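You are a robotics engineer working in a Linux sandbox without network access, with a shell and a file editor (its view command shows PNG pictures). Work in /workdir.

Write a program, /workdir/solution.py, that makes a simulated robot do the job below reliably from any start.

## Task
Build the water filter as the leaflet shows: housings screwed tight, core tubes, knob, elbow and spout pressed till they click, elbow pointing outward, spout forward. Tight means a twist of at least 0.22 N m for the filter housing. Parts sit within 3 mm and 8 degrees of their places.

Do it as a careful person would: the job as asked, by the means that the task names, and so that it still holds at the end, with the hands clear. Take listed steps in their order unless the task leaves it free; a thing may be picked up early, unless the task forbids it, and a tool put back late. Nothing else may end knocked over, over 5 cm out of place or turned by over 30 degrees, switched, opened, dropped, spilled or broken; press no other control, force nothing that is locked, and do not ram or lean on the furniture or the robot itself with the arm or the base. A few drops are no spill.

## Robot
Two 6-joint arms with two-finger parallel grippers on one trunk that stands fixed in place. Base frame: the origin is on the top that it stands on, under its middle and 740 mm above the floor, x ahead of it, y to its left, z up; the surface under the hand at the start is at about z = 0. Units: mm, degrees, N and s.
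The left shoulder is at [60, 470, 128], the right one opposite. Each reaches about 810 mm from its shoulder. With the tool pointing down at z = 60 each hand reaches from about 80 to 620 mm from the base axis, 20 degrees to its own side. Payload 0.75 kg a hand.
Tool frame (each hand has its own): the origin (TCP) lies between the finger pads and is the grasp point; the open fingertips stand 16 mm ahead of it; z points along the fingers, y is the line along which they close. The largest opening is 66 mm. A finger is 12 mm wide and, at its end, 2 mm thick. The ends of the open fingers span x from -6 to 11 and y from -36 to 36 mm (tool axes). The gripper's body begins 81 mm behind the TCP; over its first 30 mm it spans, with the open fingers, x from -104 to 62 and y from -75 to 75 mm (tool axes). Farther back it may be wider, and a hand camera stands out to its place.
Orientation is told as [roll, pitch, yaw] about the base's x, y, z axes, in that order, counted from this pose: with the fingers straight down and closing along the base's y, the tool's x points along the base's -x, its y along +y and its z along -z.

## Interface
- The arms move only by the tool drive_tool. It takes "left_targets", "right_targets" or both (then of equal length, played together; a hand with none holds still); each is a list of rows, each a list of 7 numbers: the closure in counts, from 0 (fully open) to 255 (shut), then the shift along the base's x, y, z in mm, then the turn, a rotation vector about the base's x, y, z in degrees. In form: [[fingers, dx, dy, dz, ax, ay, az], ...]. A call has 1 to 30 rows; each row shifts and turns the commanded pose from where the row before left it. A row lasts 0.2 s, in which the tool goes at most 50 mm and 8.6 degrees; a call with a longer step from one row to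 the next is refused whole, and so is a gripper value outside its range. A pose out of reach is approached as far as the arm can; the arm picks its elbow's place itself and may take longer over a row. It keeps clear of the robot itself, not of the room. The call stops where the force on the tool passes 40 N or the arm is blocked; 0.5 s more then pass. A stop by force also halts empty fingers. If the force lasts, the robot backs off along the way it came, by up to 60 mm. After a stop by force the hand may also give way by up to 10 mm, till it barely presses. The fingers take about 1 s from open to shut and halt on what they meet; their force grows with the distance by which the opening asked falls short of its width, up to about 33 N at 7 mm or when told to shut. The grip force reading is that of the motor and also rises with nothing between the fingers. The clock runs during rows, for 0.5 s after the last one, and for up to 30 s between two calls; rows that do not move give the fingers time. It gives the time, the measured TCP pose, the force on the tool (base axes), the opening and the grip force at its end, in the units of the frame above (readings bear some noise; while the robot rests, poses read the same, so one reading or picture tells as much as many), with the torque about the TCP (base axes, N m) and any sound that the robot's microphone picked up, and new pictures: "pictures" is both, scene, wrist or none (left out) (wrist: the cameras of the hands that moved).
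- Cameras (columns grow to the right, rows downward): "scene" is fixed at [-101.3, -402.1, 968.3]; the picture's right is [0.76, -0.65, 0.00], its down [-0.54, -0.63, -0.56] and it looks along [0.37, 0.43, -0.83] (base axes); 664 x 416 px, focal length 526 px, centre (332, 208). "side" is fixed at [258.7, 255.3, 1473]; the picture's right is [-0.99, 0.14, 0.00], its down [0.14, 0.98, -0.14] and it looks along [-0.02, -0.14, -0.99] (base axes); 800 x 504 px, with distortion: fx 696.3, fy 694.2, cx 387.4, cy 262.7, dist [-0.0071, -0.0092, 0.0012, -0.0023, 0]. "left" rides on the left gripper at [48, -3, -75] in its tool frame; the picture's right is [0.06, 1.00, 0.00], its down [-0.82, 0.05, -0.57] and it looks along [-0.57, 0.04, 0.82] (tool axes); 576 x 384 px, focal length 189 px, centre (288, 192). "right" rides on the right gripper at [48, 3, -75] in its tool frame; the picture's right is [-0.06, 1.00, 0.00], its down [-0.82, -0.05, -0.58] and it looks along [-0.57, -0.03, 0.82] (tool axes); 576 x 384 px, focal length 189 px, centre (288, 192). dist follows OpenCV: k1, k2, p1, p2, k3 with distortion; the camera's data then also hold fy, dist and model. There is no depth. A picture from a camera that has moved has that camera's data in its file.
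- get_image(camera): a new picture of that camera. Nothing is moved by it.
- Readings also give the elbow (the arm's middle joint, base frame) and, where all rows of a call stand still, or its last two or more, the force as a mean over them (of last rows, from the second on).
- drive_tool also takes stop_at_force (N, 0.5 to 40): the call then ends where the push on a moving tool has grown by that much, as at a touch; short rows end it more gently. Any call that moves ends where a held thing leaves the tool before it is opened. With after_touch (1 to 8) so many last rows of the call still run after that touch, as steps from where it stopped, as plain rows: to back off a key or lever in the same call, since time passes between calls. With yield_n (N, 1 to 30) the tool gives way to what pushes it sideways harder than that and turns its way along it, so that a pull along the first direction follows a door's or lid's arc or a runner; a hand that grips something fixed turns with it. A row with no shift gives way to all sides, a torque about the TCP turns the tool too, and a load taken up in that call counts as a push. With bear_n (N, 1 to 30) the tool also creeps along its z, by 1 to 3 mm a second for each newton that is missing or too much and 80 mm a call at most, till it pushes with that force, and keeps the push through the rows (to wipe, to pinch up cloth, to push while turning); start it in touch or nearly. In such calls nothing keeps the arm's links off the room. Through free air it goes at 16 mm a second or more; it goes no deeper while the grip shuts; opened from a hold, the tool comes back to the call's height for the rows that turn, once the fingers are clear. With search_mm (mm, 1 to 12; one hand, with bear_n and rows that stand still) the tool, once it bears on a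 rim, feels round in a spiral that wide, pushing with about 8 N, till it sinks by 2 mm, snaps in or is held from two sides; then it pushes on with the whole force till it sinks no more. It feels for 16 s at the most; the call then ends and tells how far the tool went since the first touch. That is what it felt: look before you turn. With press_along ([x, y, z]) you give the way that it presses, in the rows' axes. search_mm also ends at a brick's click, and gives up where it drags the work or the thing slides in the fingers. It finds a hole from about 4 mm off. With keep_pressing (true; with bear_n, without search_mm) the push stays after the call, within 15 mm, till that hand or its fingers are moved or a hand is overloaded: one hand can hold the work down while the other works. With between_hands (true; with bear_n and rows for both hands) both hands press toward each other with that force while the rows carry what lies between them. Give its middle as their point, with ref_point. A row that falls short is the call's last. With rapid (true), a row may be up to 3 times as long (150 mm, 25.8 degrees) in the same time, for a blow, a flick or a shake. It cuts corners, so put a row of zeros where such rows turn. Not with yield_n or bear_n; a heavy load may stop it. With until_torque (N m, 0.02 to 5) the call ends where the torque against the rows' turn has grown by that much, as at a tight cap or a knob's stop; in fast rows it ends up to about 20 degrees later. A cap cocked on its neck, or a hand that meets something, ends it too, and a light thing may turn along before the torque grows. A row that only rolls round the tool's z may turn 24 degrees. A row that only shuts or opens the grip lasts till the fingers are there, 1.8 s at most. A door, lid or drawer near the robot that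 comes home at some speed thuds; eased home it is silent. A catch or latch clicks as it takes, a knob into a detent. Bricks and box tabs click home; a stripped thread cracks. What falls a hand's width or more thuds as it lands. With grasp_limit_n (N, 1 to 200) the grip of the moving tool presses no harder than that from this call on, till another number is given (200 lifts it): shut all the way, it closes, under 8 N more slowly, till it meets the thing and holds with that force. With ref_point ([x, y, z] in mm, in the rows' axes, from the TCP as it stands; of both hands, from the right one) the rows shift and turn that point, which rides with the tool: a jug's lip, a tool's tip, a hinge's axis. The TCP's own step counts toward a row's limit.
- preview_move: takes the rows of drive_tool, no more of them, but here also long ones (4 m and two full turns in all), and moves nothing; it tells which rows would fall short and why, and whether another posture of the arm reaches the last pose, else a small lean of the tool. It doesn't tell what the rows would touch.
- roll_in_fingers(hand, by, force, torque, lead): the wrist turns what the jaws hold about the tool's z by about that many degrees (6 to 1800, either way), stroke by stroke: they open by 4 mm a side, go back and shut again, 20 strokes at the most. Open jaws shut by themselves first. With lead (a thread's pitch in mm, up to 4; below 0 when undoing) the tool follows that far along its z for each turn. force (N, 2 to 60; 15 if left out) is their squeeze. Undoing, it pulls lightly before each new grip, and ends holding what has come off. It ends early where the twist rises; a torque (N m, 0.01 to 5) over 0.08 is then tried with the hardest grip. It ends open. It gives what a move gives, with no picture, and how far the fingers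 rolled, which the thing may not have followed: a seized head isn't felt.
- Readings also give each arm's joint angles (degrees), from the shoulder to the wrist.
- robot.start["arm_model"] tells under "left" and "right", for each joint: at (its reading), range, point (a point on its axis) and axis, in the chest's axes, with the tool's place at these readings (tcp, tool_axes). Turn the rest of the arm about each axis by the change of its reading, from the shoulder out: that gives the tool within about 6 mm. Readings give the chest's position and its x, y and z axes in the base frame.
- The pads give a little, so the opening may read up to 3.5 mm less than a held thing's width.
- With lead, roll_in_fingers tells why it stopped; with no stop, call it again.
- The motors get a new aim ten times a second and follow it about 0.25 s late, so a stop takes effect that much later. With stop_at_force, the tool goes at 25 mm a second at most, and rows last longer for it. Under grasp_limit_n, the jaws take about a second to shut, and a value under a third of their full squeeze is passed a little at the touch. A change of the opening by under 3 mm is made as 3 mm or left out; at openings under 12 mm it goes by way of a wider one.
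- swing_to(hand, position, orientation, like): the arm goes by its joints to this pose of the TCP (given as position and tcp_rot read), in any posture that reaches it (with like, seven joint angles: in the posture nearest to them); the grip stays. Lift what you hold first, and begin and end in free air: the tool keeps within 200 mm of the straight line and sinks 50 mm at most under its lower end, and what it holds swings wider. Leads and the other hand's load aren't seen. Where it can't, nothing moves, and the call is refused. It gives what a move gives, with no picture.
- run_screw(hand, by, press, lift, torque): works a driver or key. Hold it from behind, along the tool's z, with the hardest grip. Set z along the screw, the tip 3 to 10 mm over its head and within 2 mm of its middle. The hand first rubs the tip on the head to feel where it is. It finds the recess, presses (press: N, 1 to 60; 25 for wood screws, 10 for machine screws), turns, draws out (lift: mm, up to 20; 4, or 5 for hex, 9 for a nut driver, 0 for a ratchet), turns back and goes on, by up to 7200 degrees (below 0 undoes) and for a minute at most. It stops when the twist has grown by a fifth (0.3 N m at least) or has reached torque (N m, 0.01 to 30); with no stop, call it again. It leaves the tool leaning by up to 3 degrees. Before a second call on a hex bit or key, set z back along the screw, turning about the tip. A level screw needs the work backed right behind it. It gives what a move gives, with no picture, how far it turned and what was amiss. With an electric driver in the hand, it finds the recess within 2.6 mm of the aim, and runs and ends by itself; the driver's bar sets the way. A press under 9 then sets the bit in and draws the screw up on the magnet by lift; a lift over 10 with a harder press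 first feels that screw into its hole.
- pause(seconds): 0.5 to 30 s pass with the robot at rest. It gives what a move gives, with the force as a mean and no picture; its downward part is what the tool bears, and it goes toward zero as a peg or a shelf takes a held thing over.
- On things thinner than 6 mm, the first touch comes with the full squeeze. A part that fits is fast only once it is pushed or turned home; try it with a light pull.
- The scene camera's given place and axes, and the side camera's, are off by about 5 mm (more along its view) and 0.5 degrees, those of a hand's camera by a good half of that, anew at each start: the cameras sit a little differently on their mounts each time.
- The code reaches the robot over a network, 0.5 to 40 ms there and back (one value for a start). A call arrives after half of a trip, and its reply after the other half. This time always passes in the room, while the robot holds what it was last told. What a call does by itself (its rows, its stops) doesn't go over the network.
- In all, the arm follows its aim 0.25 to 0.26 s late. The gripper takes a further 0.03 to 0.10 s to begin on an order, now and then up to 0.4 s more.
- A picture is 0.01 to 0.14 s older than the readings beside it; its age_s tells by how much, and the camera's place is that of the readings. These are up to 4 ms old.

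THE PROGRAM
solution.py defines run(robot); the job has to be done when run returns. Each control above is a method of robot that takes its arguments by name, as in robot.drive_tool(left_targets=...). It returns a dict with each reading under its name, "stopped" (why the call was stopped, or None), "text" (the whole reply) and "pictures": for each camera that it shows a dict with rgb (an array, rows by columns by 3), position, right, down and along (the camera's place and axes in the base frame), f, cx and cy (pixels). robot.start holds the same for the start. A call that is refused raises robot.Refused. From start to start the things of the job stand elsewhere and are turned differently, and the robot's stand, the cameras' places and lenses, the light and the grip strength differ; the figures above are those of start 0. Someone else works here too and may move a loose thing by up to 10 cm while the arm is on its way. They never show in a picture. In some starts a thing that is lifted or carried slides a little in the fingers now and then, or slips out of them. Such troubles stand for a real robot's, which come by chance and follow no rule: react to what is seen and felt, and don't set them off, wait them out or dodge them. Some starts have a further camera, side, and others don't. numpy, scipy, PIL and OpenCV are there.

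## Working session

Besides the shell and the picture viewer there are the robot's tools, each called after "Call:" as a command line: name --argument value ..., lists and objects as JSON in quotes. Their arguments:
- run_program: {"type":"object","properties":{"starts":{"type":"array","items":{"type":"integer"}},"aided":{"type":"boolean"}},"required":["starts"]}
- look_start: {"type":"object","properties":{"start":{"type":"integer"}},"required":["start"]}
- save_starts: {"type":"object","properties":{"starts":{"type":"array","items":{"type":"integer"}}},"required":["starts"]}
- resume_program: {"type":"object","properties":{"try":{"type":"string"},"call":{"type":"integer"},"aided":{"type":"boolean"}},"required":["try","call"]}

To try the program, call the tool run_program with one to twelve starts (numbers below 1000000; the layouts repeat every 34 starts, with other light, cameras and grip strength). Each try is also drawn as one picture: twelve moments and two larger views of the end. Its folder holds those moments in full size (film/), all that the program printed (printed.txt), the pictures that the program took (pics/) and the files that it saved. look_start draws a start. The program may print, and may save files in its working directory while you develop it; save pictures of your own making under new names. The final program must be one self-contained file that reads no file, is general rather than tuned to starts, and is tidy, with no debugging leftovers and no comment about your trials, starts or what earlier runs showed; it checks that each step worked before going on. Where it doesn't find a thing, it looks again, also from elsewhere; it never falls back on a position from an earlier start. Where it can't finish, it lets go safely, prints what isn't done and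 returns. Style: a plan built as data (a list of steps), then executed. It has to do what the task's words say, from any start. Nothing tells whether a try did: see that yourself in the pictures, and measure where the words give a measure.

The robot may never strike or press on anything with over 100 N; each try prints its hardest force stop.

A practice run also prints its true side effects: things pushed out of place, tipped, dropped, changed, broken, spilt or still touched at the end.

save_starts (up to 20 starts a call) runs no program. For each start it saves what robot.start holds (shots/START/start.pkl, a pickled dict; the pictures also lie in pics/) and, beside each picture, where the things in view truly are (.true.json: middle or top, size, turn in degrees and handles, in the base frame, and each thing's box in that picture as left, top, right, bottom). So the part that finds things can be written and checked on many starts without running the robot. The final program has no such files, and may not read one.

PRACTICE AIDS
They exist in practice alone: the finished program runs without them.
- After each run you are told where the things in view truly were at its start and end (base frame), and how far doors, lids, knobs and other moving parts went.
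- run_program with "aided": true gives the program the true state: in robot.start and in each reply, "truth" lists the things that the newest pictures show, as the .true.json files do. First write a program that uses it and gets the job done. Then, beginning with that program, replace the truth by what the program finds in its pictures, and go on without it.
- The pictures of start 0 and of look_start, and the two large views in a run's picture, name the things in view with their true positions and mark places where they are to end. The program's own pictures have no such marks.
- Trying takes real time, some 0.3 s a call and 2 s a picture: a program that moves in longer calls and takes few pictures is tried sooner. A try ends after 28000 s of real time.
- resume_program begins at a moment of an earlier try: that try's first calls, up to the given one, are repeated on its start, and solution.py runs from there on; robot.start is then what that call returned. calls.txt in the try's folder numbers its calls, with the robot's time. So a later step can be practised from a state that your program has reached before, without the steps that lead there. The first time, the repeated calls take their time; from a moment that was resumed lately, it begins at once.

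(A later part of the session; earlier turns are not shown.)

```bash
cd /workdir && cat src/arm.py src/plan.py
```

```text
# ---------------------------------------------------------------- the arms

PAD_X, FINGERTIP, FULL_OPENING, TOUCH = 3.0, 16.0, 66.0, 6.0
STIFFNESS = np.array([90.0, 165.0, 180.0, 22.0, 55.0, 12.0])
JITTER = np.array([0.08, 0.1, 0.1, 0.12, 0.12, 0.12])
LOWEST, HIGHEST = np.array([-170, -98, 24, -110, 12, -166]), np.array([170, 66, 170, 110, 121, 166])


class Interrupted(Exception):
    """The robot ended a move early."""


def hand_spheres(opening):
    """Spheres (x, y, z, radius) in the tool frame that cover the fingers and then the hand."""
    finger = []
    for z in (15.0, 10.0, 3.0, -6.0, -18.0, -33.0, -50.0, -68.0):
        back = min(FINGERTIP - z, 66) / 66
        radius = 1.0 + 4.0 * back
        for x in np.linspace(-0.5 - 21 * back, 7.4 + 12 * back, 3):
            finger += [(x, opening / 2 + y, z, radius) for y in (radius + 5 * back ** 2, 1 + 25 * back)]
    finger = np.array(finger)
    bar = [(x, y, -92, 23) for x in (-8, 8) for y in (-60, -40, -20, 0, 20, 40, 60)]
    rest = [(54, 0, -83, 25), (-92, 0, -120, 36), (-55, 0, -125, 22), (0, 0, -130, 42), (0, 0, -165, 42), (0, 0, -200, 45)]
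    return np.vstack([finger, finger * (1, -1, 1, 1), bar, rest])


def reading(reply, hand):
    return pose(Rotation.from_euler("xyz", reply[hand + "_tcp_rot"], degrees=True).as_matrix() @ TOOL_DOWN,
                reply[hand + "_position"])


class Arm:
    """Moves one soft arm to true poses: it allows for the joints' offsets, sag and friction, and learns the latter."""

    def __init__(self, robot, hand):
        self.robot, self.hand, self.reply = robot, hand, robot.start
        self.kin = Kinematics(robot.start, hand)
        self.side = np.sign(self.kin.shoulder[1])
        self.offset, self.learnt = np.zeros(6), {1: np.zeros(6), -1: np.zeros(6)}
        self.aim = reading(robot.start, hand)
        self.mount = inv(self.aim) @ camera_pose(robot.start["pictures"][hand])
        self.closure, self.heard, self.shunned = 0.0, "", []
        self.part, self.grip, self.pinch, self.carried, self.sureness = None, None, None, None, 0.0

    @property
    def q(self):
        return self.kin.inverse(reading(self.reply, self.hand)) + self.offset

    @property
    def T(self):
        return self.kin.forward(self.q)

    @property
    def width(self):
        return self.reply[self.hand + "_width"]

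    def within(self, q, slack=0.0):
        """The nearest joint pose that is inside the ranges."""
        return np.clip(q, LOWEST + self.offset - slack, HIGHEST + self.offset + slack)

    def allows(self, q, slack=0.0):
        return np.all(q == self.within(q, slack), axis=-1)

    def body(self):
        """The moving links, as they stand."""
        q = self.q
        T, points, _ = self.kin.chain(q)
        knee = self.kin.shoulder + turn(EZ, q[0]) @ turn(EY, q[1]) @ EZ * 300
        solids = [rod(points[0], knee, 25, BLACK), rod(knee, points[2], 42, BLACK), rod(points[2], points[3], 34, BLACK),
                  Tube(44, -235, -111, BLACK, 0, T), Box((-30, -80, -111), (64, 80, -50), BLACK, T),
                  Box((-125, -28, -150), (-30, 28, -88), BLACK, T), Box((-14, -50, -50), (18, 50, 18), BLACK, T)]
        return Body(self.hand + " arm", solids, np.eye(4))

    def lag(self, q, way):
        """How far each joint's command has to lead to move it that way (+1 or -1), or to hold it (0)."""
        lever = self.kin.upper * np.sin(np.radians(q[1] + self.kin.crank)) + self.kin.fore * np.sin(np.radians(q[1] + q[2]))
        up = np.array([0.11, 0.6 - 0.0018 * lever, 0.1, 0.21, 0.17, 0.18]) + self.learnt[1]
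        down = np.array([-0.11, -0.45 - 0.0041 * lever, -0.75, -0.21, -0.3, -0.18]) + self.learnt[-1]
        return (up + down) / 2 + way * (up - down) / 2

    def learn(self, way, before):
        """Correct the friction bands from where a free move came to rest."""
        q = self.q
        lag = self.kin.inverse(self.aim) + self.offset - q
        moved = way * (q - before) > 0.15
        beyond = np.maximum(lag - self.lag(q, 1), 0) + np.minimum(lag - self.lag(q, -1), 0)
        error = np.clip(np.where(moved, lag - self.lag(q, way), beyond), -1.5, 1.5)
        gain = np.where(np.abs(error) > 0.4, 0.7, 0.35)
        for edge in (1, -1):
            share = np.where(np.where(moved, way, np.sign(beyond)) == edge, 1.0, 0.4)
            self.learnt[edge] = np.clip(self.learnt[edge] + error * gain * share, -1.2, 1.2)

    def note(self, reply):
        self.reply = reply
        self.heard += "".join(line for line in reply["text"].split("\n") if line.startswith("heard"))
        told = [l for l in reply["text"].split("\n") if not l.startswith(("left", "right", "chest", "t:", "stops so", "picture"))]  # dbg
        if told: trace("TOLD", *told)  # dbg
        if "commanded pose is now the measured one" in reply["text"]:
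            self.aim = reading(reply, self.hand)
        return reply

    def drive(self, rows, **options):
        reply = self.robot.drive_tool(**{self.hand + "_targets": rows}, **options)
        for row in rows:
            self.aim = nudged(self.aim, np.array(row[1:]))
        return self.note(reply)

    def play(self, commands, picture=False, still=0):
        """Send joint commands as rows, and then some rows that stand still."""
        rows, aim = [], self.aim
        for q in commands:
            T = self.kin.forward(self.within(q, 4) - self.offset)
            step, aim = difference(T, aim), T
            count = int(max(np.linalg.norm(step[:3]) / 48, np.linalg.norm(step[3:]) / 8.4)) + 1
            rows += [[self.closure, *(step / count).tolist()]] * count
        rows += [[self.closure] + [0.0] * 6] * still
        for first in range(0, len(rows), 30):
            some = rows[first:first + 30]
            shown = "wrist" if picture and first + 30 >= len(rows) else "none"
            reply = self.drive(some, pictures=shown)
            if reply["stopped"]:
                raise Interrupted(reply["stopped"])
            if "out of reach" in reply["text"]:
                self.aim = self.kin.forward(self.q - self.offset + self.lag(self.q, 0))
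                raise Interrupted("a pose was out of reach")

    def reaches(self, path):
        """Whether the robot would let the arm pass through some joint poses."""
        poses = [self.aim] + [self.kin.forward(q - self.offset) for q in path[::-len(path) // 30][::-1]]
        rows = [[self.closure, *difference(B, A).tolist()] for A, B in zip(poses, poses[1:])]
        return "fall short" not in self.robot.preview_move(**{self.hand + "_targets": rows})["text"]

    def swing(self, T):
        """Go by the joints to a pose as it is read."""
        angles = Rotation.from_matrix(T[:3, :3] @ TOOL_DOWN).as_euler("xyz", degrees=True)
        reply = self.robot.swing_to(hand=self.hand, position=T[:3, 3].tolist(), orientation=angles.tolist(),
                                    like=self.reply[self.hand + "_joint angles"])
        self.aim = T
        self.note(reply)

    def resync(self):
        """Command the present aim outright, since rows only add to it and their sum drifts."""
        before = self.T  # dbg
        with suppress(self.robot.Refused):
            self.swing(self.aim)
        trace("resync", self.hand, difference(self.T, before)[:3], self.learnt[1], self.learnt[-1])  # dbg

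    def follow(self, path, picture=False, free=True, start=None):
        """Pass through joint poses, taking up each joint's friction before it has to move or turn back."""
        commands, way = [], np.zeros(6)
        last = turned_at = self.q if start is None else start
        for index, q in enumerate(path):
            change = q - last
            ahead = path[min(index + 2, len(path) - 1)] - last
            new = np.where(np.abs(change) > 0.08, np.sign(change), np.where(np.abs(ahead) > 0.12, np.sign(ahead), way))
            if index == 0 or new[1] != way[1]:
                commands.append(last + self.lag(last, new))
            turned_at = np.where(new != way, last, turned_at)
            commands.append(q + self.lag(q, new))
            last, way = q, new
        self.play(commands, picture, still=int(picture))
        if free:
            self.learn(way, turned_at)

    def line(self, goal, step=20.0, start=None):
        """Joint poses along the straight way to a tool pose."""
        T = self.T if start is None else start
        change = difference(goal, T)
        count = int(max(np.linalg.norm(change[:3]) / step, np.linalg.norm(change[3:]) / 7)) + 1
        return [self.kin.inverse(nudged(T, change * k / count)) for k in range(1, count + 1)]

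    def nudge(self, goal, point, tolerance, free=True):
        """One small step toward a tool pose, with the joints that bring a point of the tool there most surely."""
        q, T = self.q, self.T
        J = np.radians(self.kin.jacobian(q))
        J = np.vstack([J[:3] + np.cross(J[3:].T, T[:3, :3] @ point).T, np.degrees(J[3:])]) / tolerance[:, None]
        wanted, options = difference(goal, T, point) / tolerance, []
        for chosen in itertools.product((0, 1), repeat=6):
            A = J * chosen
            change = np.linalg.solve(A.T @ A + 0.05 * np.eye(6), A.T @ wanted)
            options.append((np.sum((A @ change - wanted) ** 2) + 0.6 * np.sum((A * JITTER) ** 2) + 1e3 * (not any(chosen)), change))
        change = min(options, key=lambda option: option[0])[1]
        way = np.sign(change) * (np.abs(change) > 1e-6)
        self.play([q + self.lag(q, way), q + change + self.lag(q, way)])
        if free:
            self.learn(way, q)

    def settle(self, goal, point=(0, 0, 0), across=0.6, height=1.5, lean=0.8, tries=5):
        """Nudge until a point of the tool is where the goal has it. Returns the distance that is left."""
        tolerance = np.array([across, across, height, lean, lean, 2 * lean])
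        for attempt in range(tries + 1):
            error = difference(goal, self.T, point)
            trace("settle", attempt, error)  # dbg
            scaled = error / tolerance / (1 + 0.15 * attempt)
            if attempt == tries or max(np.hypot(*scaled[:2]), np.abs(scaled[2:]).max()) < 1:
                return np.linalg.norm(error[:3])
            self.nudge(goal, point, tolerance)

    def sink(self, goal, point):
        """Go down toward a tool pose in small steps, each from where the last one ended, so that no force builds up.
        Returns how far above the goal a point of the tool has come to rest."""
        above, stalls, lead = difference(self.T, goal, point)[2], 0, 0.0
        while above > 0.8 and stalls < (2 if self.reply[self.hand + "_contact_force"][2] > TOUCH else 5):
            self.nudge(at(0, 0, max(above - 3, -0.3) - lead) @ goal, point, np.array([0.6, 0.6, 0.8, 0.8, 0.8, 1.6]), free=False)
            before, above = above, difference(self.T, goal, point)[2]
            stalls = stalls + 1 if before - above < 0.6 else 0
            lead = lead + 1.5 if stalls else max(lead - (before - above), 0)
            trace("sink", difference(self.T, goal, point), self.reply[self.hand + "_contact_force"])  # dbg
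        return above

    def push(self, goal, force, point=(0, 0, 0), rows=4):
        """Lean toward a tool pose and beyond it, so that a point of the tool would press there with a force (N, base axes)."""
        start, q = self.q, self.kin.inverse(goal)
        torque = self.kin.jacobian(q).T @ np.r_[force, np.cross(goal[:3, :3] @ point, force)] / 1000
        change = q + np.degrees(torque / STIFFNESS) - start
        lead = self.lag(q, np.clip(change / 0.3, -1, 1))
        now = self.kin.inverse(self.aim) + self.offset - lead - start
        done = np.clip(now @ change / max(change @ change, 1e-6), 0, 1)
        self.play([start + lead + change * share for share in np.linspace(done, 1, rows + 1)], still=1)

    def relax(self):
        """Let the arm rest where it is, pressing on nothing."""
        with suppress(Interrupted):
            self.play([self.q + self.lag(self.q, 0)])

    def open_to(self, opening):
        """Set the opening for the rows to come."""
        self.closure = float(np.clip(255 * (1 - opening / FULL_OPENING), 0, 255))

    def fingers(self, opening, picture=False):
        self.open_to(opening)
        self.play([], picture, still=2)

    def rub(self, point, reach):
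        """Zigzag a point of the tool over a patch with the waist and the wrist, while it goes on pressing."""
        q, middle = self.q, self.kin.inverse(self.aim) + self.offset
        J = np.radians(self.kin.jacobian(q))
        levers = np.linalg.norm((J[:3] + np.cross(J[3:].T, self.T[:3, :3] @ point).T)[:2], axis=0)
        middle[0] = q[0] + self.lag(q, 0)[0]
        commands = np.tile(middle, (int(11 * reach) + 2, 1))
        commands[:-2, 0] += np.linspace(-1, 1, len(commands) - 2) * (reach / levers[0] + 0.15)
        commands[:-2, 4] += np.resize([1, 1, 0, -1, -1, 0], len(commands) - 2) * (reach / max(levers[4], 2) + 0.24 + 0.08 * levers[4])
        self.play(commands)

    def roll(self, degrees, pace, **options):
        """Turn the tool about its own z by so many degrees a row. Returns whether a torque stopped it."""
        count = int(np.ceil(abs(degrees) / pace))
        row = [self.closure, 0.0, 0.0, 0.0, *(self.aim[:3, 2] * degrees / count).tolist()]
        return bool(self.drive([row] * count, **options)["stopped"])

    def twist(self):
        """The torque with which the tool turns something about its z."""
        return -float(np.dot(self.reply[self.hand + "_wrist_torque"], self.T[:3, 2]))


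# ---------------------------------------------------------------- choosing grasps and ways

TURNS = np.array([spun(a) for a in range(0, 360, 15)])
FAR, MARGIN, FOREARM, LONGEST = 25.0, 20.0, 43.0, 599.0


def robot_fixtures(arms):
    """The parts of the robot that stand on the table: its mast and the arms' feet."""
    mast = [Tube(50, 0, 36, GREY), Tube(42, 36, 110, BLACK), rod((0, 0, 90), (-180, 0, 640), 26, BLACK)]
    feet = [Tube(108, 0, 16, BLACK), Tube(60, 16, 160, BLACK), Box((-200, -48, 0), (0, 48, 58), BLACK)]
    return [Body("mast", mast, np.eye(4))] + [Body("foot", feet, at(*arm.kin.shoulder[:2])) for arm in arms]


def placed(poses, spheres):
    """The middles of a set of spheres, for each of many poses."""
    return spheres[:, :3] @ poses[:, :3, :3].transpose(0, 2, 1) + poses[:, None, :3, 3]


def clearances(bodies, poses, spheres, arm=None):
    """For each pose of a set of spheres, and of the forearm of an arm that has its tool there, the least distance
    (up to FAR) from the table and from each body. What is only vaguely known never counts as touched."""
    points, sizes = placed(poses, spheres), spheres[:, 3]
    if arm:
        elbow, wrist = arm.kin.elbow(arm.kin.inverse(poses)), poses[:, :3, 3] - poses[:, :3, 2] * arm.kin.hand
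        points = np.hstack([points, elbow[:, None] + np.linspace(0, 0.9, 10)[:, None] * (wrist - elbow)[:, None]])
        sizes = np.r_[sizes, np.full(10, FOREARM)]
    flat, radii = points.reshape(-1, 3), np.tile(sizes, len(poses))
    least = [np.minimum((points[..., 2] - sizes).min(1), FAR)]
    for body in bodies:
        away = flat - body.middle
        near = np.flatnonzero(np.einsum("ij,ij->i", away, away) < (body.reach + radii + FAR) ** 2)
        if len(near):
            gaps = np.full(len(flat), FAR)
            gaps[near] = np.minimum(body.gap(flat[near], FAR + radii[near]) - radii[near], FAR)
            least.append(np.maximum(gaps.reshape(len(poses), -1).min(1), -np.inf if isinstance(body, Body) else 1.0))
    return np.array(least).T


def shoulder_room(arm, poses):
    """About how far the hand is from the space round its shoulder that the robot keeps free."""
    return np.linalg.norm(poses[..., :3, 3] - 70 * poses[..., :3, 2] - np.r_[arm.kin.shoulder[:2], 60], axis=-1) - 180


def self_clearance(arm, poses, q):
    """How far the hand stays from its own arm and shoulder."""
    spheres = hand_spheres(FULL_OPENING)[-20:-3]
    points, elbow = placed(poses, spheres), arm.kin.elbow(q)
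    wrist = poses[:, :3, 3] - poses[:, :3, 2] * arm.kin.hand
    least = np.maximum(shoulder_room(arm, poses), 0.4 * shoulder_room(arm, poses) + 15)
    for a, b in ((elbow, 0.2 * elbow + 0.8 * wrist), (arm.kin.shoulder + 0 * elbow, elbow)):
        along, to = (b - a)[:, None], points - a[:, None]
        share = np.clip(np.sum(to * along, -1) / np.sum(along * along, -1), 0, 1)
        least = np.minimum(least, (np.linalg.norm(to - share[..., None] * along, axis=-1) - spheres[:, 3] - 30).min(1))
    return least


class Grasps:
    """All ways to hold a kind of part: tool poses in its frame, by class (grip and tilt) and by turn about its axis."""

    def __init__(self, kind, grips):
        self.classes = [(grip, tilt) for grip in grips for tilt in grip.tilts]
        self.tools = np.array([TURNS @ hand_pose((0, grip.aside, grip.height), 0, tilt) @ at(-PAD_X, 0, grip.depth - FINGERTIP)
                               for grip, tilt in self.classes])
        self.cost = np.full(self.tools.shape[:2], np.inf)
        for row, (grip, _) in enumerate(self.classes):
            itself = Body(kind.name, [*kind.solids, *kind.guards * (not grip.lying)], at(0, 0, 1000))
            self.cost[row, clearances([itself], itself.T @ self.tools[row], hand_spheres(grip.width + 2)).min(1) > 0.3] = grip.cost


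def approach_opening(grip):
    return min(grip.width + 16, FULL_OPENING)


def release_opening(grip):
    return min(grip.width + 10, FULL_OPENING)


def pose_costs(arm, tools, opening, rise, bodies, slack=0.0, slope=0.0, presses=False):
    """What it costs an arm to stand at each tool pose and that much above it; infinite where it can't,
    even with its limits eased by slack (mm and degrees). The fingers have to close about level, or up to a slope.
    An arm that presses should be well bent, as a stretched one reads forces that are not there."""
    raised = at(0, 0, rise) @ tools
    q, above = arm.kin.inverse(tools), arm.kin.inverse(raised)
    tilt = np.degrees(np.arccos(np.clip(-tools[:, 2, 2], -1, 1)))
    level = (tilt < 96 + slack) & (np.abs(tools[:, 2, 1]) < 0.13 + 0.03 * slack + slope)
    good = np.flatnonzero(arm.allows(q, slack) & arm.allows(above, 2 * slack) & level)
    cost = np.full(len(tools), np.inf)
    if len(good):
        q, above, tilt = q[good], above[good], tilt[good]
        gaps = clearances(bodies, tools[good], hand_spheres(opening), arm)
        own = np.minimum(self_clearance(arm, tools[good], q), self_clearance(arm, raised[good], above))
        price = (tilt / 35) ** 2 + np.sum(2 * np.clip(1 - gaps[:, 1:] / 10, 0, 1) ** 2, axis=1)
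        price += (np.maximum(46 - above[:, 2], 0) / 10) ** 2 + (np.maximum(30 - q[:, 4], 0) / 12) ** 2
        price += (np.maximum(tools[good, 2, :3] @ arm.mount[:3, 2] + 0.55, 0) / 0.4) ** 2 + presses * np.clip(64 - q[:, 2], 0, 15) / 3
        price += (q[:, 3] / 70) ** 2 + 0.3 * (q[:, 5] / 120) ** 2 + 4 * np.clip(1 - own / 25, 0, 1) ** 2
        price += np.maximum(20 - shoulder_room(arm, tools[good]), 0) / 6
        for T in arm.shunned:
            alike = np.einsum("nij,ij->n", tools[good, :3, :3], T[:3, :3]) > 2.85
            price += 4 * (alike & (np.linalg.norm(tools[good, :3, 3] - T[:3, 3], axis=1) < 25))
        cost[good] = np.where((gaps.min(1) > 0.8 - slack) & (own > 3 - slack), price, np.inf)
    return cost


def grasp_costs(arm, kind, T, opening, rise, bodies, presses=False):
    """The cost of each of a kind's grasps, with the part at T."""
    grasps, costs = kind.grasps, np.full(kind.grasps.cost.shape, np.inf)
    for grip in T[2, 2] < 0.6 and [grip for grip in kind.grips if grip.lying] or kind.grips:
        rows = [k for k, (other, _) in enumerate(grasps.classes) if other is grip]
        usable = np.isfinite(grasps.cost[rows])
        some = np.full(usable.shape, np.inf)
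        slope = np.hypot(*T[:2, 2]) if T[2, 2] > 0.85 else 0.0
        some[usable] = pose_costs(arm, T @ grasps.tools[rows][usable], opening(grip), rise, bodies, 0, slope, presses)
        costs[rows] = some
    return costs


@dataclass
class Transfer:
    """A way to take a part, and where to put it down first if it can't go straight to its place."""
    cost: float
    arm: Arm
    part: Part
    grasp: tuple
    stopover: np.ndarray


class Ways:
    """For each arm and grasp of a part: what it costs to take it, and to get it to its place from there on."""

    def __init__(self, arms, part, take, leave):
        self.arms, self.part, self.take = arms, part, take + part.kind.grasps.cost
        self.leave, self.over, self.stopovers = self.leaving(leave), np.zeros(leave.shape, int), [None]

    def leaving(self, costs):
        """A round part may be left with any turn."""
        return np.broadcast_to(costs.min(2, keepdims=True), costs.shape) if self.part.kind.round else costs

    def widen(self, stopovers):
        """Also allow for putting the part down at one of these poses and taking it anew."""
        known = self.leave + self.part.kind.grasps.cost
        for T, costs in stopovers:
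            onward = self.leaving(costs) + (costs + known).min() + 2
            self.over[onward < self.leave] = len(self.stopovers)
            self.leave = np.minimum(self.leave, onward)
            self.stopovers.append(T)

    def bar(self, transfer):
        self.take[(self.arms.index(transfer.arm), *transfer.grasp)] = np.inf

    def best(self):
        total = self.take + self.leave
        index = np.unravel_index(total.argmin(), total.shape)
        return Transfer(total[index], self.arms[index[0]], self.part, index[1:], self.stopovers[self.over[index]])


def part_spheres(part):
    """Spheres that cover a part, in its own frame."""
    spheres = []
    for solid in part.solids:
        size = min(solid.radius, 9.0)
        for z in np.linspace(solid.z0, solid.z1, int((solid.z1 - solid.z0) / 14) + 2):
            ring = TURNS[::3, :3, 0] * (solid.radius - 0.5 * size) + z * EZ if solid.radius > 9 else [z * EZ]
            spheres += [(*p, 0.7 * size) for p in apply(solid.frame, ring)]
    return np.array(spheres)


def lowest(part, T):
    """The height of a part's lowest point at a pose."""
    return min(apply(T @ solid.frame, solid.outline(np.zeros(3), 4.0)[0])[:, 2].min() for solid in part.solids)


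def lifted(arm, q, level):
    """The joint pose with the tool raised to a level: drawn in if the arm is too short, and leant if the wrist can't bend so far."""
    T = arm.kin.forward(q)
    if T[2, 3] >= level:
        return q
    T[2, 3] = level
    wrist = apply(T, (0, 0, -arm.kin.hand)) - arm.kin.shoulder
    T[:2, 3] += min(np.sqrt(max(LONGEST ** 2 - wrist[2] ** 2, 0)) - np.hypot(*wrist[:2]), 0) * unit(wrist[:2])
    return arm.within(arm.kin.inverse(T))


def between(arm, a, b, step=38.0):
    """Joint poses from a to b, at most a row apart."""
    shares = np.linspace(0, 1, 9)
    poses = [arm.kin.forward(a + (b - a) * s) for s in shares]
    steps = np.array([difference(B, A) for A, B in zip(poses, poses[1:])])
    count = int(8 * max(np.linalg.norm(steps[:, :3], axis=1).max() / step, np.linalg.norm(steps[:, 3:], axis=1).max() / 7.6)) + 1
    return [a + (b - a) * k / count for k in range(1, count + 1)]


def arch(arm, start, end, level, detour, steps):
    """Joint poses straight up from start to a level, across by way of a detour's poses, and straight down to end."""
    def climb(q, step):
        low = arm.kin.forward(q)[2, 3]
        return [q] + [lifted(arm, q, z) for z in np.linspace(low, level, int(np.ceil(max(level - low, 0) / step)) + 1)[1:]]

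    up, down = climb(start, steps[0]), climb(end, steps[2])[::-1]
    corners = [up[-1], *detour, down[0]]
    return np.array(up + [q for a, b in zip(corners, corners[1:]) for q in between(arm, a, b, steps[1])] + down[1:])


def crowding(arm, path, bodies, spheres):
    """How much a way through joint poses lacks of its margin to things; near its ends less is asked."""
    poses = np.array([arm.kin.forward(q) for q in path])
    gaps = np.c_[clearances(bodies, poses, spheres, arm), self_clearance(arm, poses, path)]
    away = np.linalg.norm(poses[:, None, :3, 3] - poses[[0, -1], :3, 3], axis=2)
    wanted = np.minimum((gaps[[0, -1]] + 0.25 * np.maximum(away[..., None] - 20, 0) - 2).min(1), MARGIN)
    return np.sum(np.maximum(wanted - gaps, 0) ** 2 * (1 + 9 * (gaps < 3)))


def route(arm, goal, bodies):
    """A way to a tool pose: up as far as is needed, across (by a detour, if need be), and down."""
    start, end = arm.q, arm.kin.inverse(goal)
    spheres = hand_spheres(max(arm.width, FULL_OPENING * (1 - arm.closure / 255)))
    if arm.part:
        held = part_spheres(arm.part)
        spheres = np.vstack([spheres, np.c_[apply(arm.carried, held[:, :3]), held[:, 3]]])
    if np.linalg.norm(goal[:2, 3] - arm.T[:2, 3]) > 120:
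        bodies = bodies + [Body("loose things", [Box((-900, -900, 0), (900, 900, 60), GREY)], np.eye(4))]
    levels, chance, options = np.arange(min(arm.T[2, 3], goal[2, 3], 400), 420, 20), np.random.default_rng(0), []
    for attempt, level in enumerate([*levels, *chance.choice(levels, 60)]):
        detour, price = [], 0.05 * level
        if attempt >= len(levels):
            halfway = (lifted(arm, start, level) + lifted(arm, end, level)) / 2
            detour = [arm.within(halfway + chance.normal((0, -10, 0, 0, 0, 0), (15, 12, 20, 25, 20, 30)))]
            price = 60 + 0.3 * arm.kin.forward(detour[0])[2, 3]
        options.append((crowding(arm, arch(arm, start, end, level, detour, (18, 18, 18)), bodies, spheres), price, level, detour))
        if min(option[0] for option in options) <= (300 if attempt + 1 >= len(levels) else 0):
            break
    lack, _, level, detour = min(options, key=lambda option: option[0] + option[1])
    if lack > 30 or detour: trace("route", round(lack), len(options), round(level), len(detour))  # dbg
    return list(arch(arm, start, end, level, detour, (30, 38, 25))[1:])


def backed_off(tool, part, clear):
    """A tool pose drawn back and up until its fingers are clear of a part by so much."""
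    poses = np.array([at(*unit(EZ - tool[:3, 2]) * way) @ tool for way in range(6, 160, 2)])
    return poses[np.argmax(clearances([part], poses, hand_spheres(0)).min(1) >= clear)]
```

```bash
cd /workdir && cat src/place.py; cat t68.py; cat lab.py; ls runs/023 runs/023/*
```

```text
# ---------------------------------------------------------------- the work place

BASE_LOOKS = [(0, 40, 210, 0), (50, 90, 180, 15), (90, 10, 210, -10), (0, -20, 230, -15),
              (-50, 100, 180, 20), (-90, 10, 210, -10), (0, 160, 180, 30)]
TABLE_LOOKS = [((300, 430), -80, 0, 240, -8), ((400, 290), -50, 20, 230, 0), ((130, 220), 0, 0, 230, -8), ((420, 130), 30, 20, 230, 0)]
SEARCH_ORDER = ("ring", "tube", "housing", "green cartridge", "black cartridge", "white cartridge",
                "disc", "valve", "strainer", "knob", "elbow", "spout")
OUTER_LOOK = ((300, 600), 60, 20, 230, 0)
SIGHT = turn(EY, -10) @ EZ


class Failure(Exception):
    """A step did not work out."""


class Workplace:
    """What is known of the table and of the cameras that look at it."""

    def __init__(self, robot):
        self.robot = robot
        self.arms = [Arm(robot, hand) for hand in HANDS]
        self.fixtures = robot_fixtures(self.arms)
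        self.base, self.rack = Body("base", base_solids()), Body("rack", rack_solids())
        self.leaflet = Body("leaflet", leaflet_solids())
        self.parts, self.surroundings = [], []
        self.white, self.chance = {}, np.random.default_rng(0)

    def things(self, without=()):
        """All that stands on the table."""
        known = [self.base, self.rack, self.leaflet, *self.parts]
        held = [arm.part for arm in self.arms]
        return [body for body in known if body.T is not None and body not in without and body not in held]

    def standing(self, without=()):
        """All that a hand has to keep clear of, but for the other arm."""
        return self.things(without) + self.fixtures + self.surroundings

    def obstacles(self, arm):
        return self.standing() + [other.body() for other in self.arms if other is not arm]

    def parking(self, arm):
        return hand_pose((290, arm.kin.shoulder[1] + 30 * arm.side, 290))

    def busy(self):
        """The arms that are not parked."""
        return [arm for arm in self.arms if arm.part or np.linalg.norm(arm.T[:3, 3] - self.parking(arm)[:3, 3]) > 40]

    def park(self, arms):
        for arm in self.busy():
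            if arm in arms:
                arm.follow(route(arm, self.parking(arm), self.obstacles(arm)))

    def nearest_arm(self, point):
        """The arm that gets most easily to a point."""
        return min(self.arms, key=lambda arm: abs(np.linalg.norm(point[:2] - arm.kin.shoulder[:2]) - 330))

    def go(self, arm, goal, picture=False):
        """Move an arm through free air, with the other one out of its way."""
        self.park([other for other in self.arms if other is not arm])
        arm.follow(route(arm, goal, self.obstacles(arm)), picture)

    def view(self, camera, reply):
        """A picture with its true camera pose. The robot is blanked out, unless a held part may be in front of it."""
        arm = next((arm for arm in self.arms if arm.hand == camera), None)
        view = View(reply["pictures"][camera], arm and arm.T @ arm.mount, self.white.get(camera, (100, 100, 100)))
        if not (arm and arm.part):
            hide_bodies(view, self.fixtures + [other.body() for other in self.arms if other is not arm])
        if arm:
            hide_fingers(view, arm.T, arm.width)
            view.arm, view.readings = arm, arm.q - arm.offset
        return view

    def look_at(self, arm, point, bearing, back, height, tilt):
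        """A hand camera's view of a point, from a bearing that is counted from the way the arm reaches there."""
        shoulder = arm.kin.shoulder[:2]
        facing = (turn(EZ, heading(point - shoulder) + bearing * arm.side) @ EX)[:2]
        place = np.clip(point - back * facing, (120, -600), (450, 600))
        for radius in sorted(range(200, 520, 20), key=lambda r: abs(r - np.linalg.norm(place - shoulder))):
            p = shoulder + radius * unit(place - shoulder)
            goal = hand_pose((*p, height), heading(place + 120 * facing - p), tilt)
            q = arm.kin.inverse(goal)
            if (arm.allows(q) and q[2] > 35 and self_clearance(arm, goal[None], q[None])[0] > 15
                    and clearances(self.fixtures, goal[None], hand_spheres(FULL_OPENING), arm).min() > 20):
                arm.open_to(0 if arm.part else FULL_OPENING)
                self.go(arm, goal, picture=True)
                return [self.view(arm.hand, arm.reply)]
        return []

    def close_looks(self, point, distance, count):
        """Some views of a point, each from a new side, with the fingers out of the line of sight."""
        turned = np.array([hand_pose((0, 0, 0), facing, tilt) for facing in range(0, 360, 20) for tilt in (-30, -15, 0, 12, 24, 36)])
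        goals, sights = at(*point) @ turned @ at(*-distance * SIGHT - self.arms[0].mount[:3, 3]), turned[:, :3, :3] @ SIGHT
        costs = np.array([np.where(clearances(self.standing(), goals, hand_spheres(FULL_OPENING), arm).min(1) > 15,
                                   pose_costs(arm, goals, FULL_OPENING, 0, self.standing()), np.inf) for arm in self.arms])
        for _ in range(count if np.isfinite(costs.min()) else 0):
            side, best = np.unravel_index(costs.argmin(), costs.shape)
            arm = self.arms[side]
            arm.open_to(FULL_OPENING)
            self.go(arm, goals[best], picture=True)
            yield self.view(arm.hand, arm.reply)
            costs += 6 * np.exp(18 * (sights @ sights[best] - 1)) + 2 * np.maximum(goals[:, :3, 1] @ goals[best, :3, 1], 0) ** 4
            costs[1 - side] += 2

    def fixed_views(self):
        views = []
        for camera in ("scene", "side"):
            if camera in self.robot.start["pictures"]:
                view = self.view(camera, self.robot.get_image(camera=camera))
                view.balance(table_colour([view]))
                views.append(view)
        return views

    def survey(self):
        for arm in self.arms:
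            arm.swing(self.parking(arm))
        fixed = self.fixed_views()
        likeness, self.base.T = candidates(Overhead(fixed, step=5), self.base.moved(np.eye(4)), range(0, 360, 5), 1)[0]
        trace("base", likeness, self.base.T[:3, 3], heading(self.base.T[:3, 0]))  # dbg
        views, of_base = list(fixed), []
        for arm in self.arms:
            own = []
            for point, *look in [OUTER_LOOK] * int(arm.side > 0) + TABLE_LOOKS:
                own += self.look_at(arm, np.array(point) * (1, arm.side), *look)
            for look in BASE_LOOKS:
                of_base += self.look_at(arm, self.base.T[:2, 3], *look)
            own += [view for view in of_base if view.arm is arm]
            self.white[arm.hand] = table_colour(own)
            for view in own:
                view.balance(self.white[arm.hand])
            arm.mount = fit_mount(own, arm.mount, arm.width)
            views += own
        sightings = []
        for view in of_base:
            arm = view.arm
            view.T = arm.kin.forward(view.readings + arm.offset) @ arm.mount
            T, agreed, count = locate(view, self.base, [], 30 if sum(s[0] is arm for s in sightings) < 3 else 12)
            trace("sighting", arm.hand, int(agreed), count, difference(T, self.base.T))  # dbg
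            if count > 100 and agreed > 0.62 * count:
                sightings.append((arm, view.readings, inv(view.T) @ T))
                self.base.T = calibrate(self.arms, self.base, sightings)
        for view in views[len(fixed):]:
            view.T = view.arm.kin.forward(view.readings + view.arm.offset) @ view.arm.mount
        for view in fixed:
            T = fit([view], self.base, [], (5, 5, 8, 0.5, 0.5, 0.5), widths=(7, 5, 3, 2, 1.5),
                    place=lambda x: view.T @ inv(nudged(view.T, x)) @ self.base.T)[0]
            view.T = self.base.T @ inv(T) @ view.T
        return views

    def find_furniture(self, views):
        """Find the rack and the leaflet."""
        overhead = Overhead(views, step=5)
        overhead.explain([self.base])
        guesses = candidates(overhead, self.rack.moved(np.eye(4)), range(0, 180, 5), 2)
        tried = [examine(views, self.rack.moved(T @ spun(half)), [self.base], (8, 8, 0.5, 0.2, 0.2, 3), (7, 4, 2.5, 2))
                 for _, T in guesses for half in (0, 180)]
        score, self.rack.T = max(tried, key=lambda found: found[0])
        guess = self.leaflet.moved(at(545, 80))
        poses = spread(guess.T, range(-90, 91, 6), range(-300, 301, 8), range(-10, 11, 5))
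        guess.T = sweep(views[:2] + nearest_views(views[2:], guess, 3), guess, [], poses)
        self.leaflet.T = examine(views, guess, [], (8, 8, 0.5, 0.2, 0.5, 3))[1]
        trace("rack", score, self.rack.T[:3, 3], heading(self.rack.T[:3, 0]), "leaflet", self.leaflet.T[:3, 3])  # dbg

    def move(self, body, T):
        """Note a new pose of the base or the rack, and of the parts that it bears."""
        for part in self.parts:
            borne = body.solids[0].gap(apply(inv(body.T), [(*part.middle[:2], 4)]))[0] < 0
            if part.seat is not None and body is self.base:
                part.T = T @ part.seat
            elif borne and part in self.things():
                part.T = T @ inv(body.T) @ part.T
        body.T = T

    def find_again(self, arm, body):
        """Look for the base or the rack round the place where it stood."""
        views = [view for look in BASE_LOOKS[:3] for view in self.look_at(arm, body.T[:2, 3], *look[:2], 240, look[3])]
        shifts, seated = np.arange(-112, 113, 4.0), [part for part in self.parts if part.seat is not None and body is self.base]
        guess = sweep(views[:2], body, seated, spread(body.T, shifts, shifts, np.arange(-30, 31, 2.0)))
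        seated = [part.moved(guess @ part.seat) for part in seated]
        score, T = examine(views, body.moved(guess), seated, (5, 5, 0.5, 0.2, 0.2, 3), (7, 4, 2.5, 2))
        trace("again", body.name, score, difference(T, body.T))  # dbg
        if score > 0.35:
            self.move(body, at(*T[:2, 3]) @ spun(heading(T[:3, 0])))

    def level(self, point):
        """Height of the top that lies under a point."""
        for body, top in ((self.base, BASE_TOP), (self.rack, RACK_TOP)):
            if body.solids[0].gap(apply(inv(body.T), [(point[0], point[1], top - 3)]))[0] < 0:
                return top
        return 0.0

    def remote(self, point):
        """Whether a point is out of the arms' reach, or among the things round the work."""
        far = min(np.linalg.norm(point - arm.kin.shoulder) for arm in self.arms) > 640
        return far or self.surroundings[0].gap(point[None] * (1, 1, 0))[0] < 1

    def racked(self, kind):
        """Where the rack holds parts of a kind."""
        return [self.rack.T @ at(*place) for place in RACK_PLACES.get(kind.name, [])]

    def resting(self, overhead, kind, rest, count):
        """Where parts of a kind seem to rest in some way, each with its likeness."""
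        upright = abs(rest[2, 2]) > 0.9
        turns = [0] if upright and (kind.round or kind.tall) else ALL_TURNS
        part = Body(kind.name, kind.solids[:1] if upright and kind.tall else kind.solids, rest)
        return [(likeness, at(0, 0, self.level(apply(T, part.centre))) @ T)
                for likeness, T in candidates(overhead, part, turns, count) if likeness > 0.25]

    def bends(self, views, kind, T, others, reach=0.0):
        """For turns all round, how well some views bear out the bend of a spout that stands within reach of T, and its pose."""
        bend, others = Body(kind.name, kind.solids[2:]), others + [Body(kind.name, kind.solids[:2], T)]
        guesses, shifts = [T @ spun(yaw) for yaw in range(0, 360, 10)], np.arange(-reach, reach + 0.1, 1.5)
        if reach:
            guesses = [sweep(views, bend.moved(guess), others, spread(guess, shifts, shifts, (-3, 0, 3))) for guess in guesses]
        return [examine(views, bend.moved(guess), others, (2, 2, 0.5, 0.2, 0.2, 6)) for guess in guesses]

    def weigh_standing(self, views, kind, guess):
        """How well some views bear out a standing spout, by its stem and then by its bend, and its pose."""
        stem, shifts = Body(kind.name, kind.solids[:2], guess), np.arange(-6, 6.1, 1.5)
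        near = nearest_views(views, stem, 4)
        if near:
            stem.T = sweep(near, stem, self.things(), spread(guess, shifts, shifts))
        score, T = examine(near, stem, self.things(), (4, 4, 0.7, 0.3, 0.3, 0.02))
        if score < 0.4:
            return score / 2, T
        above, turned = max(self.bends(views, kind, T, self.things()), key=lambda option: option[0])
        return (score + above) / 2, at(*T[:2, 3], guess[2, 3]) @ spun(heading(turned[:3, 0]))

    def weigh(self, views, kind, likeness, guess):
        """How well some views bear out a guessed part, and its refined pose."""
        if is_shiny(kind.solids[0]):
            if guess[2, 2] > 0.9:
                score, T = self.weigh_standing(views, kind, guess)
            else:
                score, T = examine(views, Part(kind, guess), self.things(), (6, 6, 0.7, 0.5, 0.5, 8))
            return score + 0.8 * np.clip(likeness - 0.55, -0.1, 0.15), T
        tried = [examine(views, Part(kind, guess), self.things())]
        if not kind.round and 0.18 < tried[0][0] < 0.6:
            tried += [examine(views, Part(kind, guess @ spun(yaw)), self.things()) for yaw in range(30, 360, 30)]
        return max(tried, key=lambda option: option[0])

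    def leaning(self, views, kind, flat):
        """The same for a part that may lean on something, from its pose as if it did not."""
        part, tried = Part(kind, flat), []
        for way, lean in itertools.product(TURNS[::3, :3, 0], (15, 35)):
            guess = nudged(flat, np.r_[0, 0, 0, lean * way], part.centre)
            guess = at(0, 0, lowest(part, flat) - lowest(part, guess)) @ guess
            tried.append(examine(views, part.moved(guess), self.things(), (5, 5, 3, 8, 8, 6), (6, 4, 2.5, 2)))
        score, T = max(tried, key=lambda option: option[0])
        trace("leaning", score, T[:3, 2:].T.ravel())  # dbg
        return score - 0.1, at(0, 0, max(lowest(part, flat) - lowest(part, T), 0)) @ T

    def best_apart(self, kind, tried, least):
        """The best of some scored poses, as parts that are not in each other's way or in that of known ones."""
        found = []
        for score, T in sorted(tried, key=lambda option: -option[0]):
            part = Part(kind, T)
            rivals = [other for other in self.parts if other in self.things()] + [other for _, other in found]
            if score > least and not any(overlap(part, rival) for rival in rivals):
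                found.append((score, part))
        return found

    def discover(self, overhead, kind, wanted, least=0.38, fallen=False):
        """Add up to so many parts of a kind, from those that the views show and that are not yet known."""
        tried = []

        def sure():
            return len(self.best_apart(kind, tried, 0.62)) >= wanted

        for rest in [None] + kind.rests:
            guesses = [(0.55, T) for T in self.racked(kind)] if rest is None else self.resting(overhead, kind, rest, wanted + 8)
            for likeness, guess in guesses:
                if not sure():
                    score, T = self.weigh(overhead.views, kind, likeness, guess)
                    tried.append((score * (1.35 if rest is None and kind.round else 0.6 if self.remote(Part(kind, T).middle) else 1), T))
            if sure():
                break
        for score, part in self.best_apart(kind, tried, 0.15)[:2] if fallen else ():
            tried += [self.leaning(overhead.views, kind, part.T)] if score < 0.72 and not (kind.tall and part.T[2, 2] > 0.9) else []
        found = self.best_apart(kind, tried, least)
        trace("discover", kind.name, [(round(float(a), 2), *p.middle.round().astype(int).tolist()) for a, p in found[:5]], np.sort([a for a, _ in tried])[::-1][:8])  # dbg
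        parts = [part for _, part in found[:wanted]]
        self.parts += parts
        overhead.explain(parts)
        return parts

    def find_parts(self, views, needed):
        overhead = Overhead(views)
        overhead.explain(self.things() + self.fixtures)
        self.surroundings = [Surroundings(overhead), *behind_leaflet(self.leaflet.T)]
        overhead.explain_surroundings()
        for name in SEARCH_ORDER:
            if is_shiny(KINDS[name].solids[0]):
                self.follow_up(overhead, KINDS[name])
            else:
                self.discover(overhead, KINDS[name], needed.count(name))

    def see_turn(self, part):
        """The pose of the standing spout, with the turn that its bend shows from above; None if that does not show."""
        views = []
        for view in self.close_looks(apply(part.T, (15, 0, 115)), 175, 3):
            views.append(view)
            keep("turn", self, view.arm, part=self.parts.index(part))  # dbg
            tried = self.bends(views, part.kind, part.T, self.things([part]), 6.0)
            score, T = max(tried, key=lambda option: option[0])
            rival = max(other for other, U in tried if angle(U[:3, 0], T[:3, 0]) > 30)
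            trace("see_turn", score, rival, wrap(heading(T[:3, 0]) - heading(part.T[:3, 0])), difference(T, part.T, (20, 0, 110))[:3])  # dbg
            if score > (max(0.35, rival + 0.05) if angle(T[:3, 0], part.T[:3, 0]) < 30 else max(0.42, rival + 0.14)):
                return at(*part.T[:3, 3]) @ spun(heading(T[:3, 0]))
        return None

    def search_near(self, kind, point):
        """Look for a part within about a hand's length of a point."""
        views = []
        for view in self.close_looks(point[:2], 270, 5):
            views.append(view)
            keep("near", self, view.arm, kind=kind.name, point=point)  # dbg
            if len(views) > 1:
                overhead = Overhead(views, (point[:2] - 200, point[:2] + 200))
                overhead.explain(self.things() + self.fixtures)
                for part in self.discover(overhead, kind, 1, 0.55 if len(views) < 4 else 0.42, fallen=True):
                    return part
        return None

    def follow_up(self, overhead, kind):
        """Look closely at the places where distant views show even faint signs of a part."""
        guesses = self.discover(overhead, kind, 3, 0.2)
        self.parts = [part for part in self.parts if part not in guesses]
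        return next(filter(None, (self.search_near(kind, guess.middle) for guess in guesses)), None)

    def search_table(self, kind):
        """Look for a part all over the table."""
        views = []
        for arm in self.arms:
            for point, *look in [OUTER_LOOK] * int(arm.side > 0) + TABLE_LOOKS:
                views += self.look_at(arm, np.array(point) * (1, arm.side) + self.chance.uniform(-40, 40, 2), *look)
            views += self.look_at(arm, self.base.T[:2, 3], *BASE_LOOKS[0])
        self.park(self.arms)
        overhead = Overhead(self.fixed_views() + views)
        overhead.explain(self.things() + self.fixtures)
        overhead.explain_surroundings()
        return self.follow_up(overhead, kind)
exec(open('lab.py').read())
kind=KINDS['spout'];G=Grasps(kind,kind.grips);p=Part(kind,at(0,0,500))
for row,(g,t) in enumerate(G.classes):
    if g.lying: continue
    out=[]
    for k in range(24):
        if not np.isfinite(G.cost[row,k]): continue
        tool=p.T@G.tools[row,k];b=backed_off(tool,p,22);d=difference(b,tool);P=np.array([nudged(tool,d*s) for s in np.linspace(0,1,12)])
        hook=lambda e:clearances([Body('h',kind.solids[2:],p.T@spun(e))],P,hand_spheres(release_opening(g))).min()
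        out.append(f"{k}:"+'/'.join(f"{hook(e):.0f}" for e in(-25,0,25)))
    print(g.height,t,*out)
"""offline: exec(open('lab.py').read())"""
import build,sys,os,json,glob
exec(compile(build.source(),'built','exec'))
open('built','w').write(build.source())
exec(open('src/dv.py').read())
from truth import things
def shot(s): return pickle.load(open(f'shots/{s}/start.pkl','rb'))
def rundir(r):
    if isinstance(r,int): r=f'{r:03d}'
    g=sorted(glob.glob(f'runs/{r}*')); return g[0]
class Done(BaseException): pass
class Replay:
    class Refused(Exception): pass
    def __init__(s,d,upto=10**9):
        s.d=d;s.L=pickle.load(open(d+'/log.pkl','rb'));s.i=0;s.upto=upto;s.files={}
        F={}
        for f in sorted(glob.glob(d+'/pics/*.png'),key=lambda f:int(os.path.basename(f).split('_')[0])): F.setdefault(os.path.basename(f)[:-4].split('_')[1],[]).append(f)
        for i,(n,k,r,t) in enumerate(s.L):
            for c in (r.get('pictures') or {}): s.files[i,c]=F[c].pop(0)
        s.start=s.get(0)
    def get(s,i):
        r=dict(s.L[i][2])
        if r.get('pictures'): r['pictures']={c:{**p,'rgb':cv2.imread(s.files[i,c])[:,:,::-1]} for c,p in r['pictures'].items()}
        return r
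    def __getattr__(s,n):
        def g(**k):
            s.i+=1;_T['n']=s.i
            if s.i>=len(s.L) or s.i>s.upto: raise Done()
            if s.L[s.i][0]!=n: print('DIVERGED',s.i,n,s.L[s.i][0]); raise Done()
            if 'refused' in s.L[s.i][2]: raise s.Refused(s.L[s.i][2]['refused'])
            return s.get(s.i)
        return g
def rgb8(im,gain=150): return np.clip(np.nan_to_num(im[:,:,::-1])*gain,0,255).astype('uint8')
def zoom(v,p,r_mm,bodies=(),others=(),size=260,gain=140):
    p=np.array(p,float);uv=v.project(p);r=v.f/max(apply(inv(v.T),p)[2],20)*r_mm;k=size/2/r
    im=np.clip(cv2.warpAffine(v.image[:,:,::-1]*(0.6+.4*v.usable[...,None]).astype('f4'),np.array([[k,0,size/2-uv[0]*k],[0,k,size/2-uv[1]*k]]),(size,size),flags=cv2.INTER_CUBIC)*gain,0,255).astype('uint8')
    for b in bodies:
        e=Edges(v,b,[o for o in list(bodies)+list(others) if o is not b])
        if not len(e): continue
        e.match(b.T,1.5);ok=(e.weight>.2)&(abs(e.misses(b.T))<1.2)
        for q,o in zip((v.project(apply(b.T,e.points))-uv)*k+size/2,ok): cv2.circle(im,(int(q[0]*8),int(q[1]*8)),7,(0,255,0) if o else (0,0,255),-1,cv2.LINE_AA,3)
    return im
def jobfor(s):
    j=Job(Replay(rundir(SURV[s])));S=Surroundings.__new__(Surroundings);P,j.base.T,j.rack.T,j.leaflet.T,S.__dict__=pickle.load(open(f"v/found{s}.pkl","rb"));j.surroundings=[S,*behind_leaflet(j.leaflet.T)];j.parts=[Part(KINDS[n],T) for n,T in P];return j
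def surveyed(run):
    f=f'v/sv_{run}.pkl'
    j=Job(Replay(rundir(run)));V=j.survey()
    return j,V
SURV={0:'010_start0',6:'010_start6',10:'010_start10',13:'010_start13',18:'010_start18',23:'010_start23',27:'010_start27',30:'010_start30',2:'012_start2',9:'012_start9'}
def snaps(run): return pickle.load(open(rundir(run)+'/snaps.pkl','rb'))
_R={}
def restore(run,s):
    """job, arm, view at a snapshot"""
    if run not in _R: R=Replay(rundir(run));_R[run]=(R,Job(R))
    R,j=_R[run];j.white=s['white'];j.base.T,j.rack.T,j.leaflet.T=s['base'].copy(),s['rack'],s['leaflet']
    j.parts=[Part(KINDS[n],T.copy()) for n,T,_ in s['parts']]
    for p,(_,_,seat) in zip(j.parts,s['parts']): p.seat=seat
    for a,o,m,r in zip(j.arms,s['offset'],s['mount'],s['reply']): a.offset,a.mount,a.reply,a.part=o,m,r,None
    arm=next(a for a in j.arms if a.hand==s['hand'])
    if s['held']: k,g,arm.pinch,arm.carried=s['held'];arm.part=j.parts[k];arm.grip=Grip(**{f:g[f] for f in g if f in Grip.__dataclass_fields__})
    n=max(i for i,c in R.files if c==arm.hand and i<=s['n']);arm.reply=R.get(n)
    return j,arm,j.view(arm.hand,arm.reply)ls: cannot access 'runs/023': No such file or directory
ls: cannot access 'runs/023/*': No such file or directory
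```

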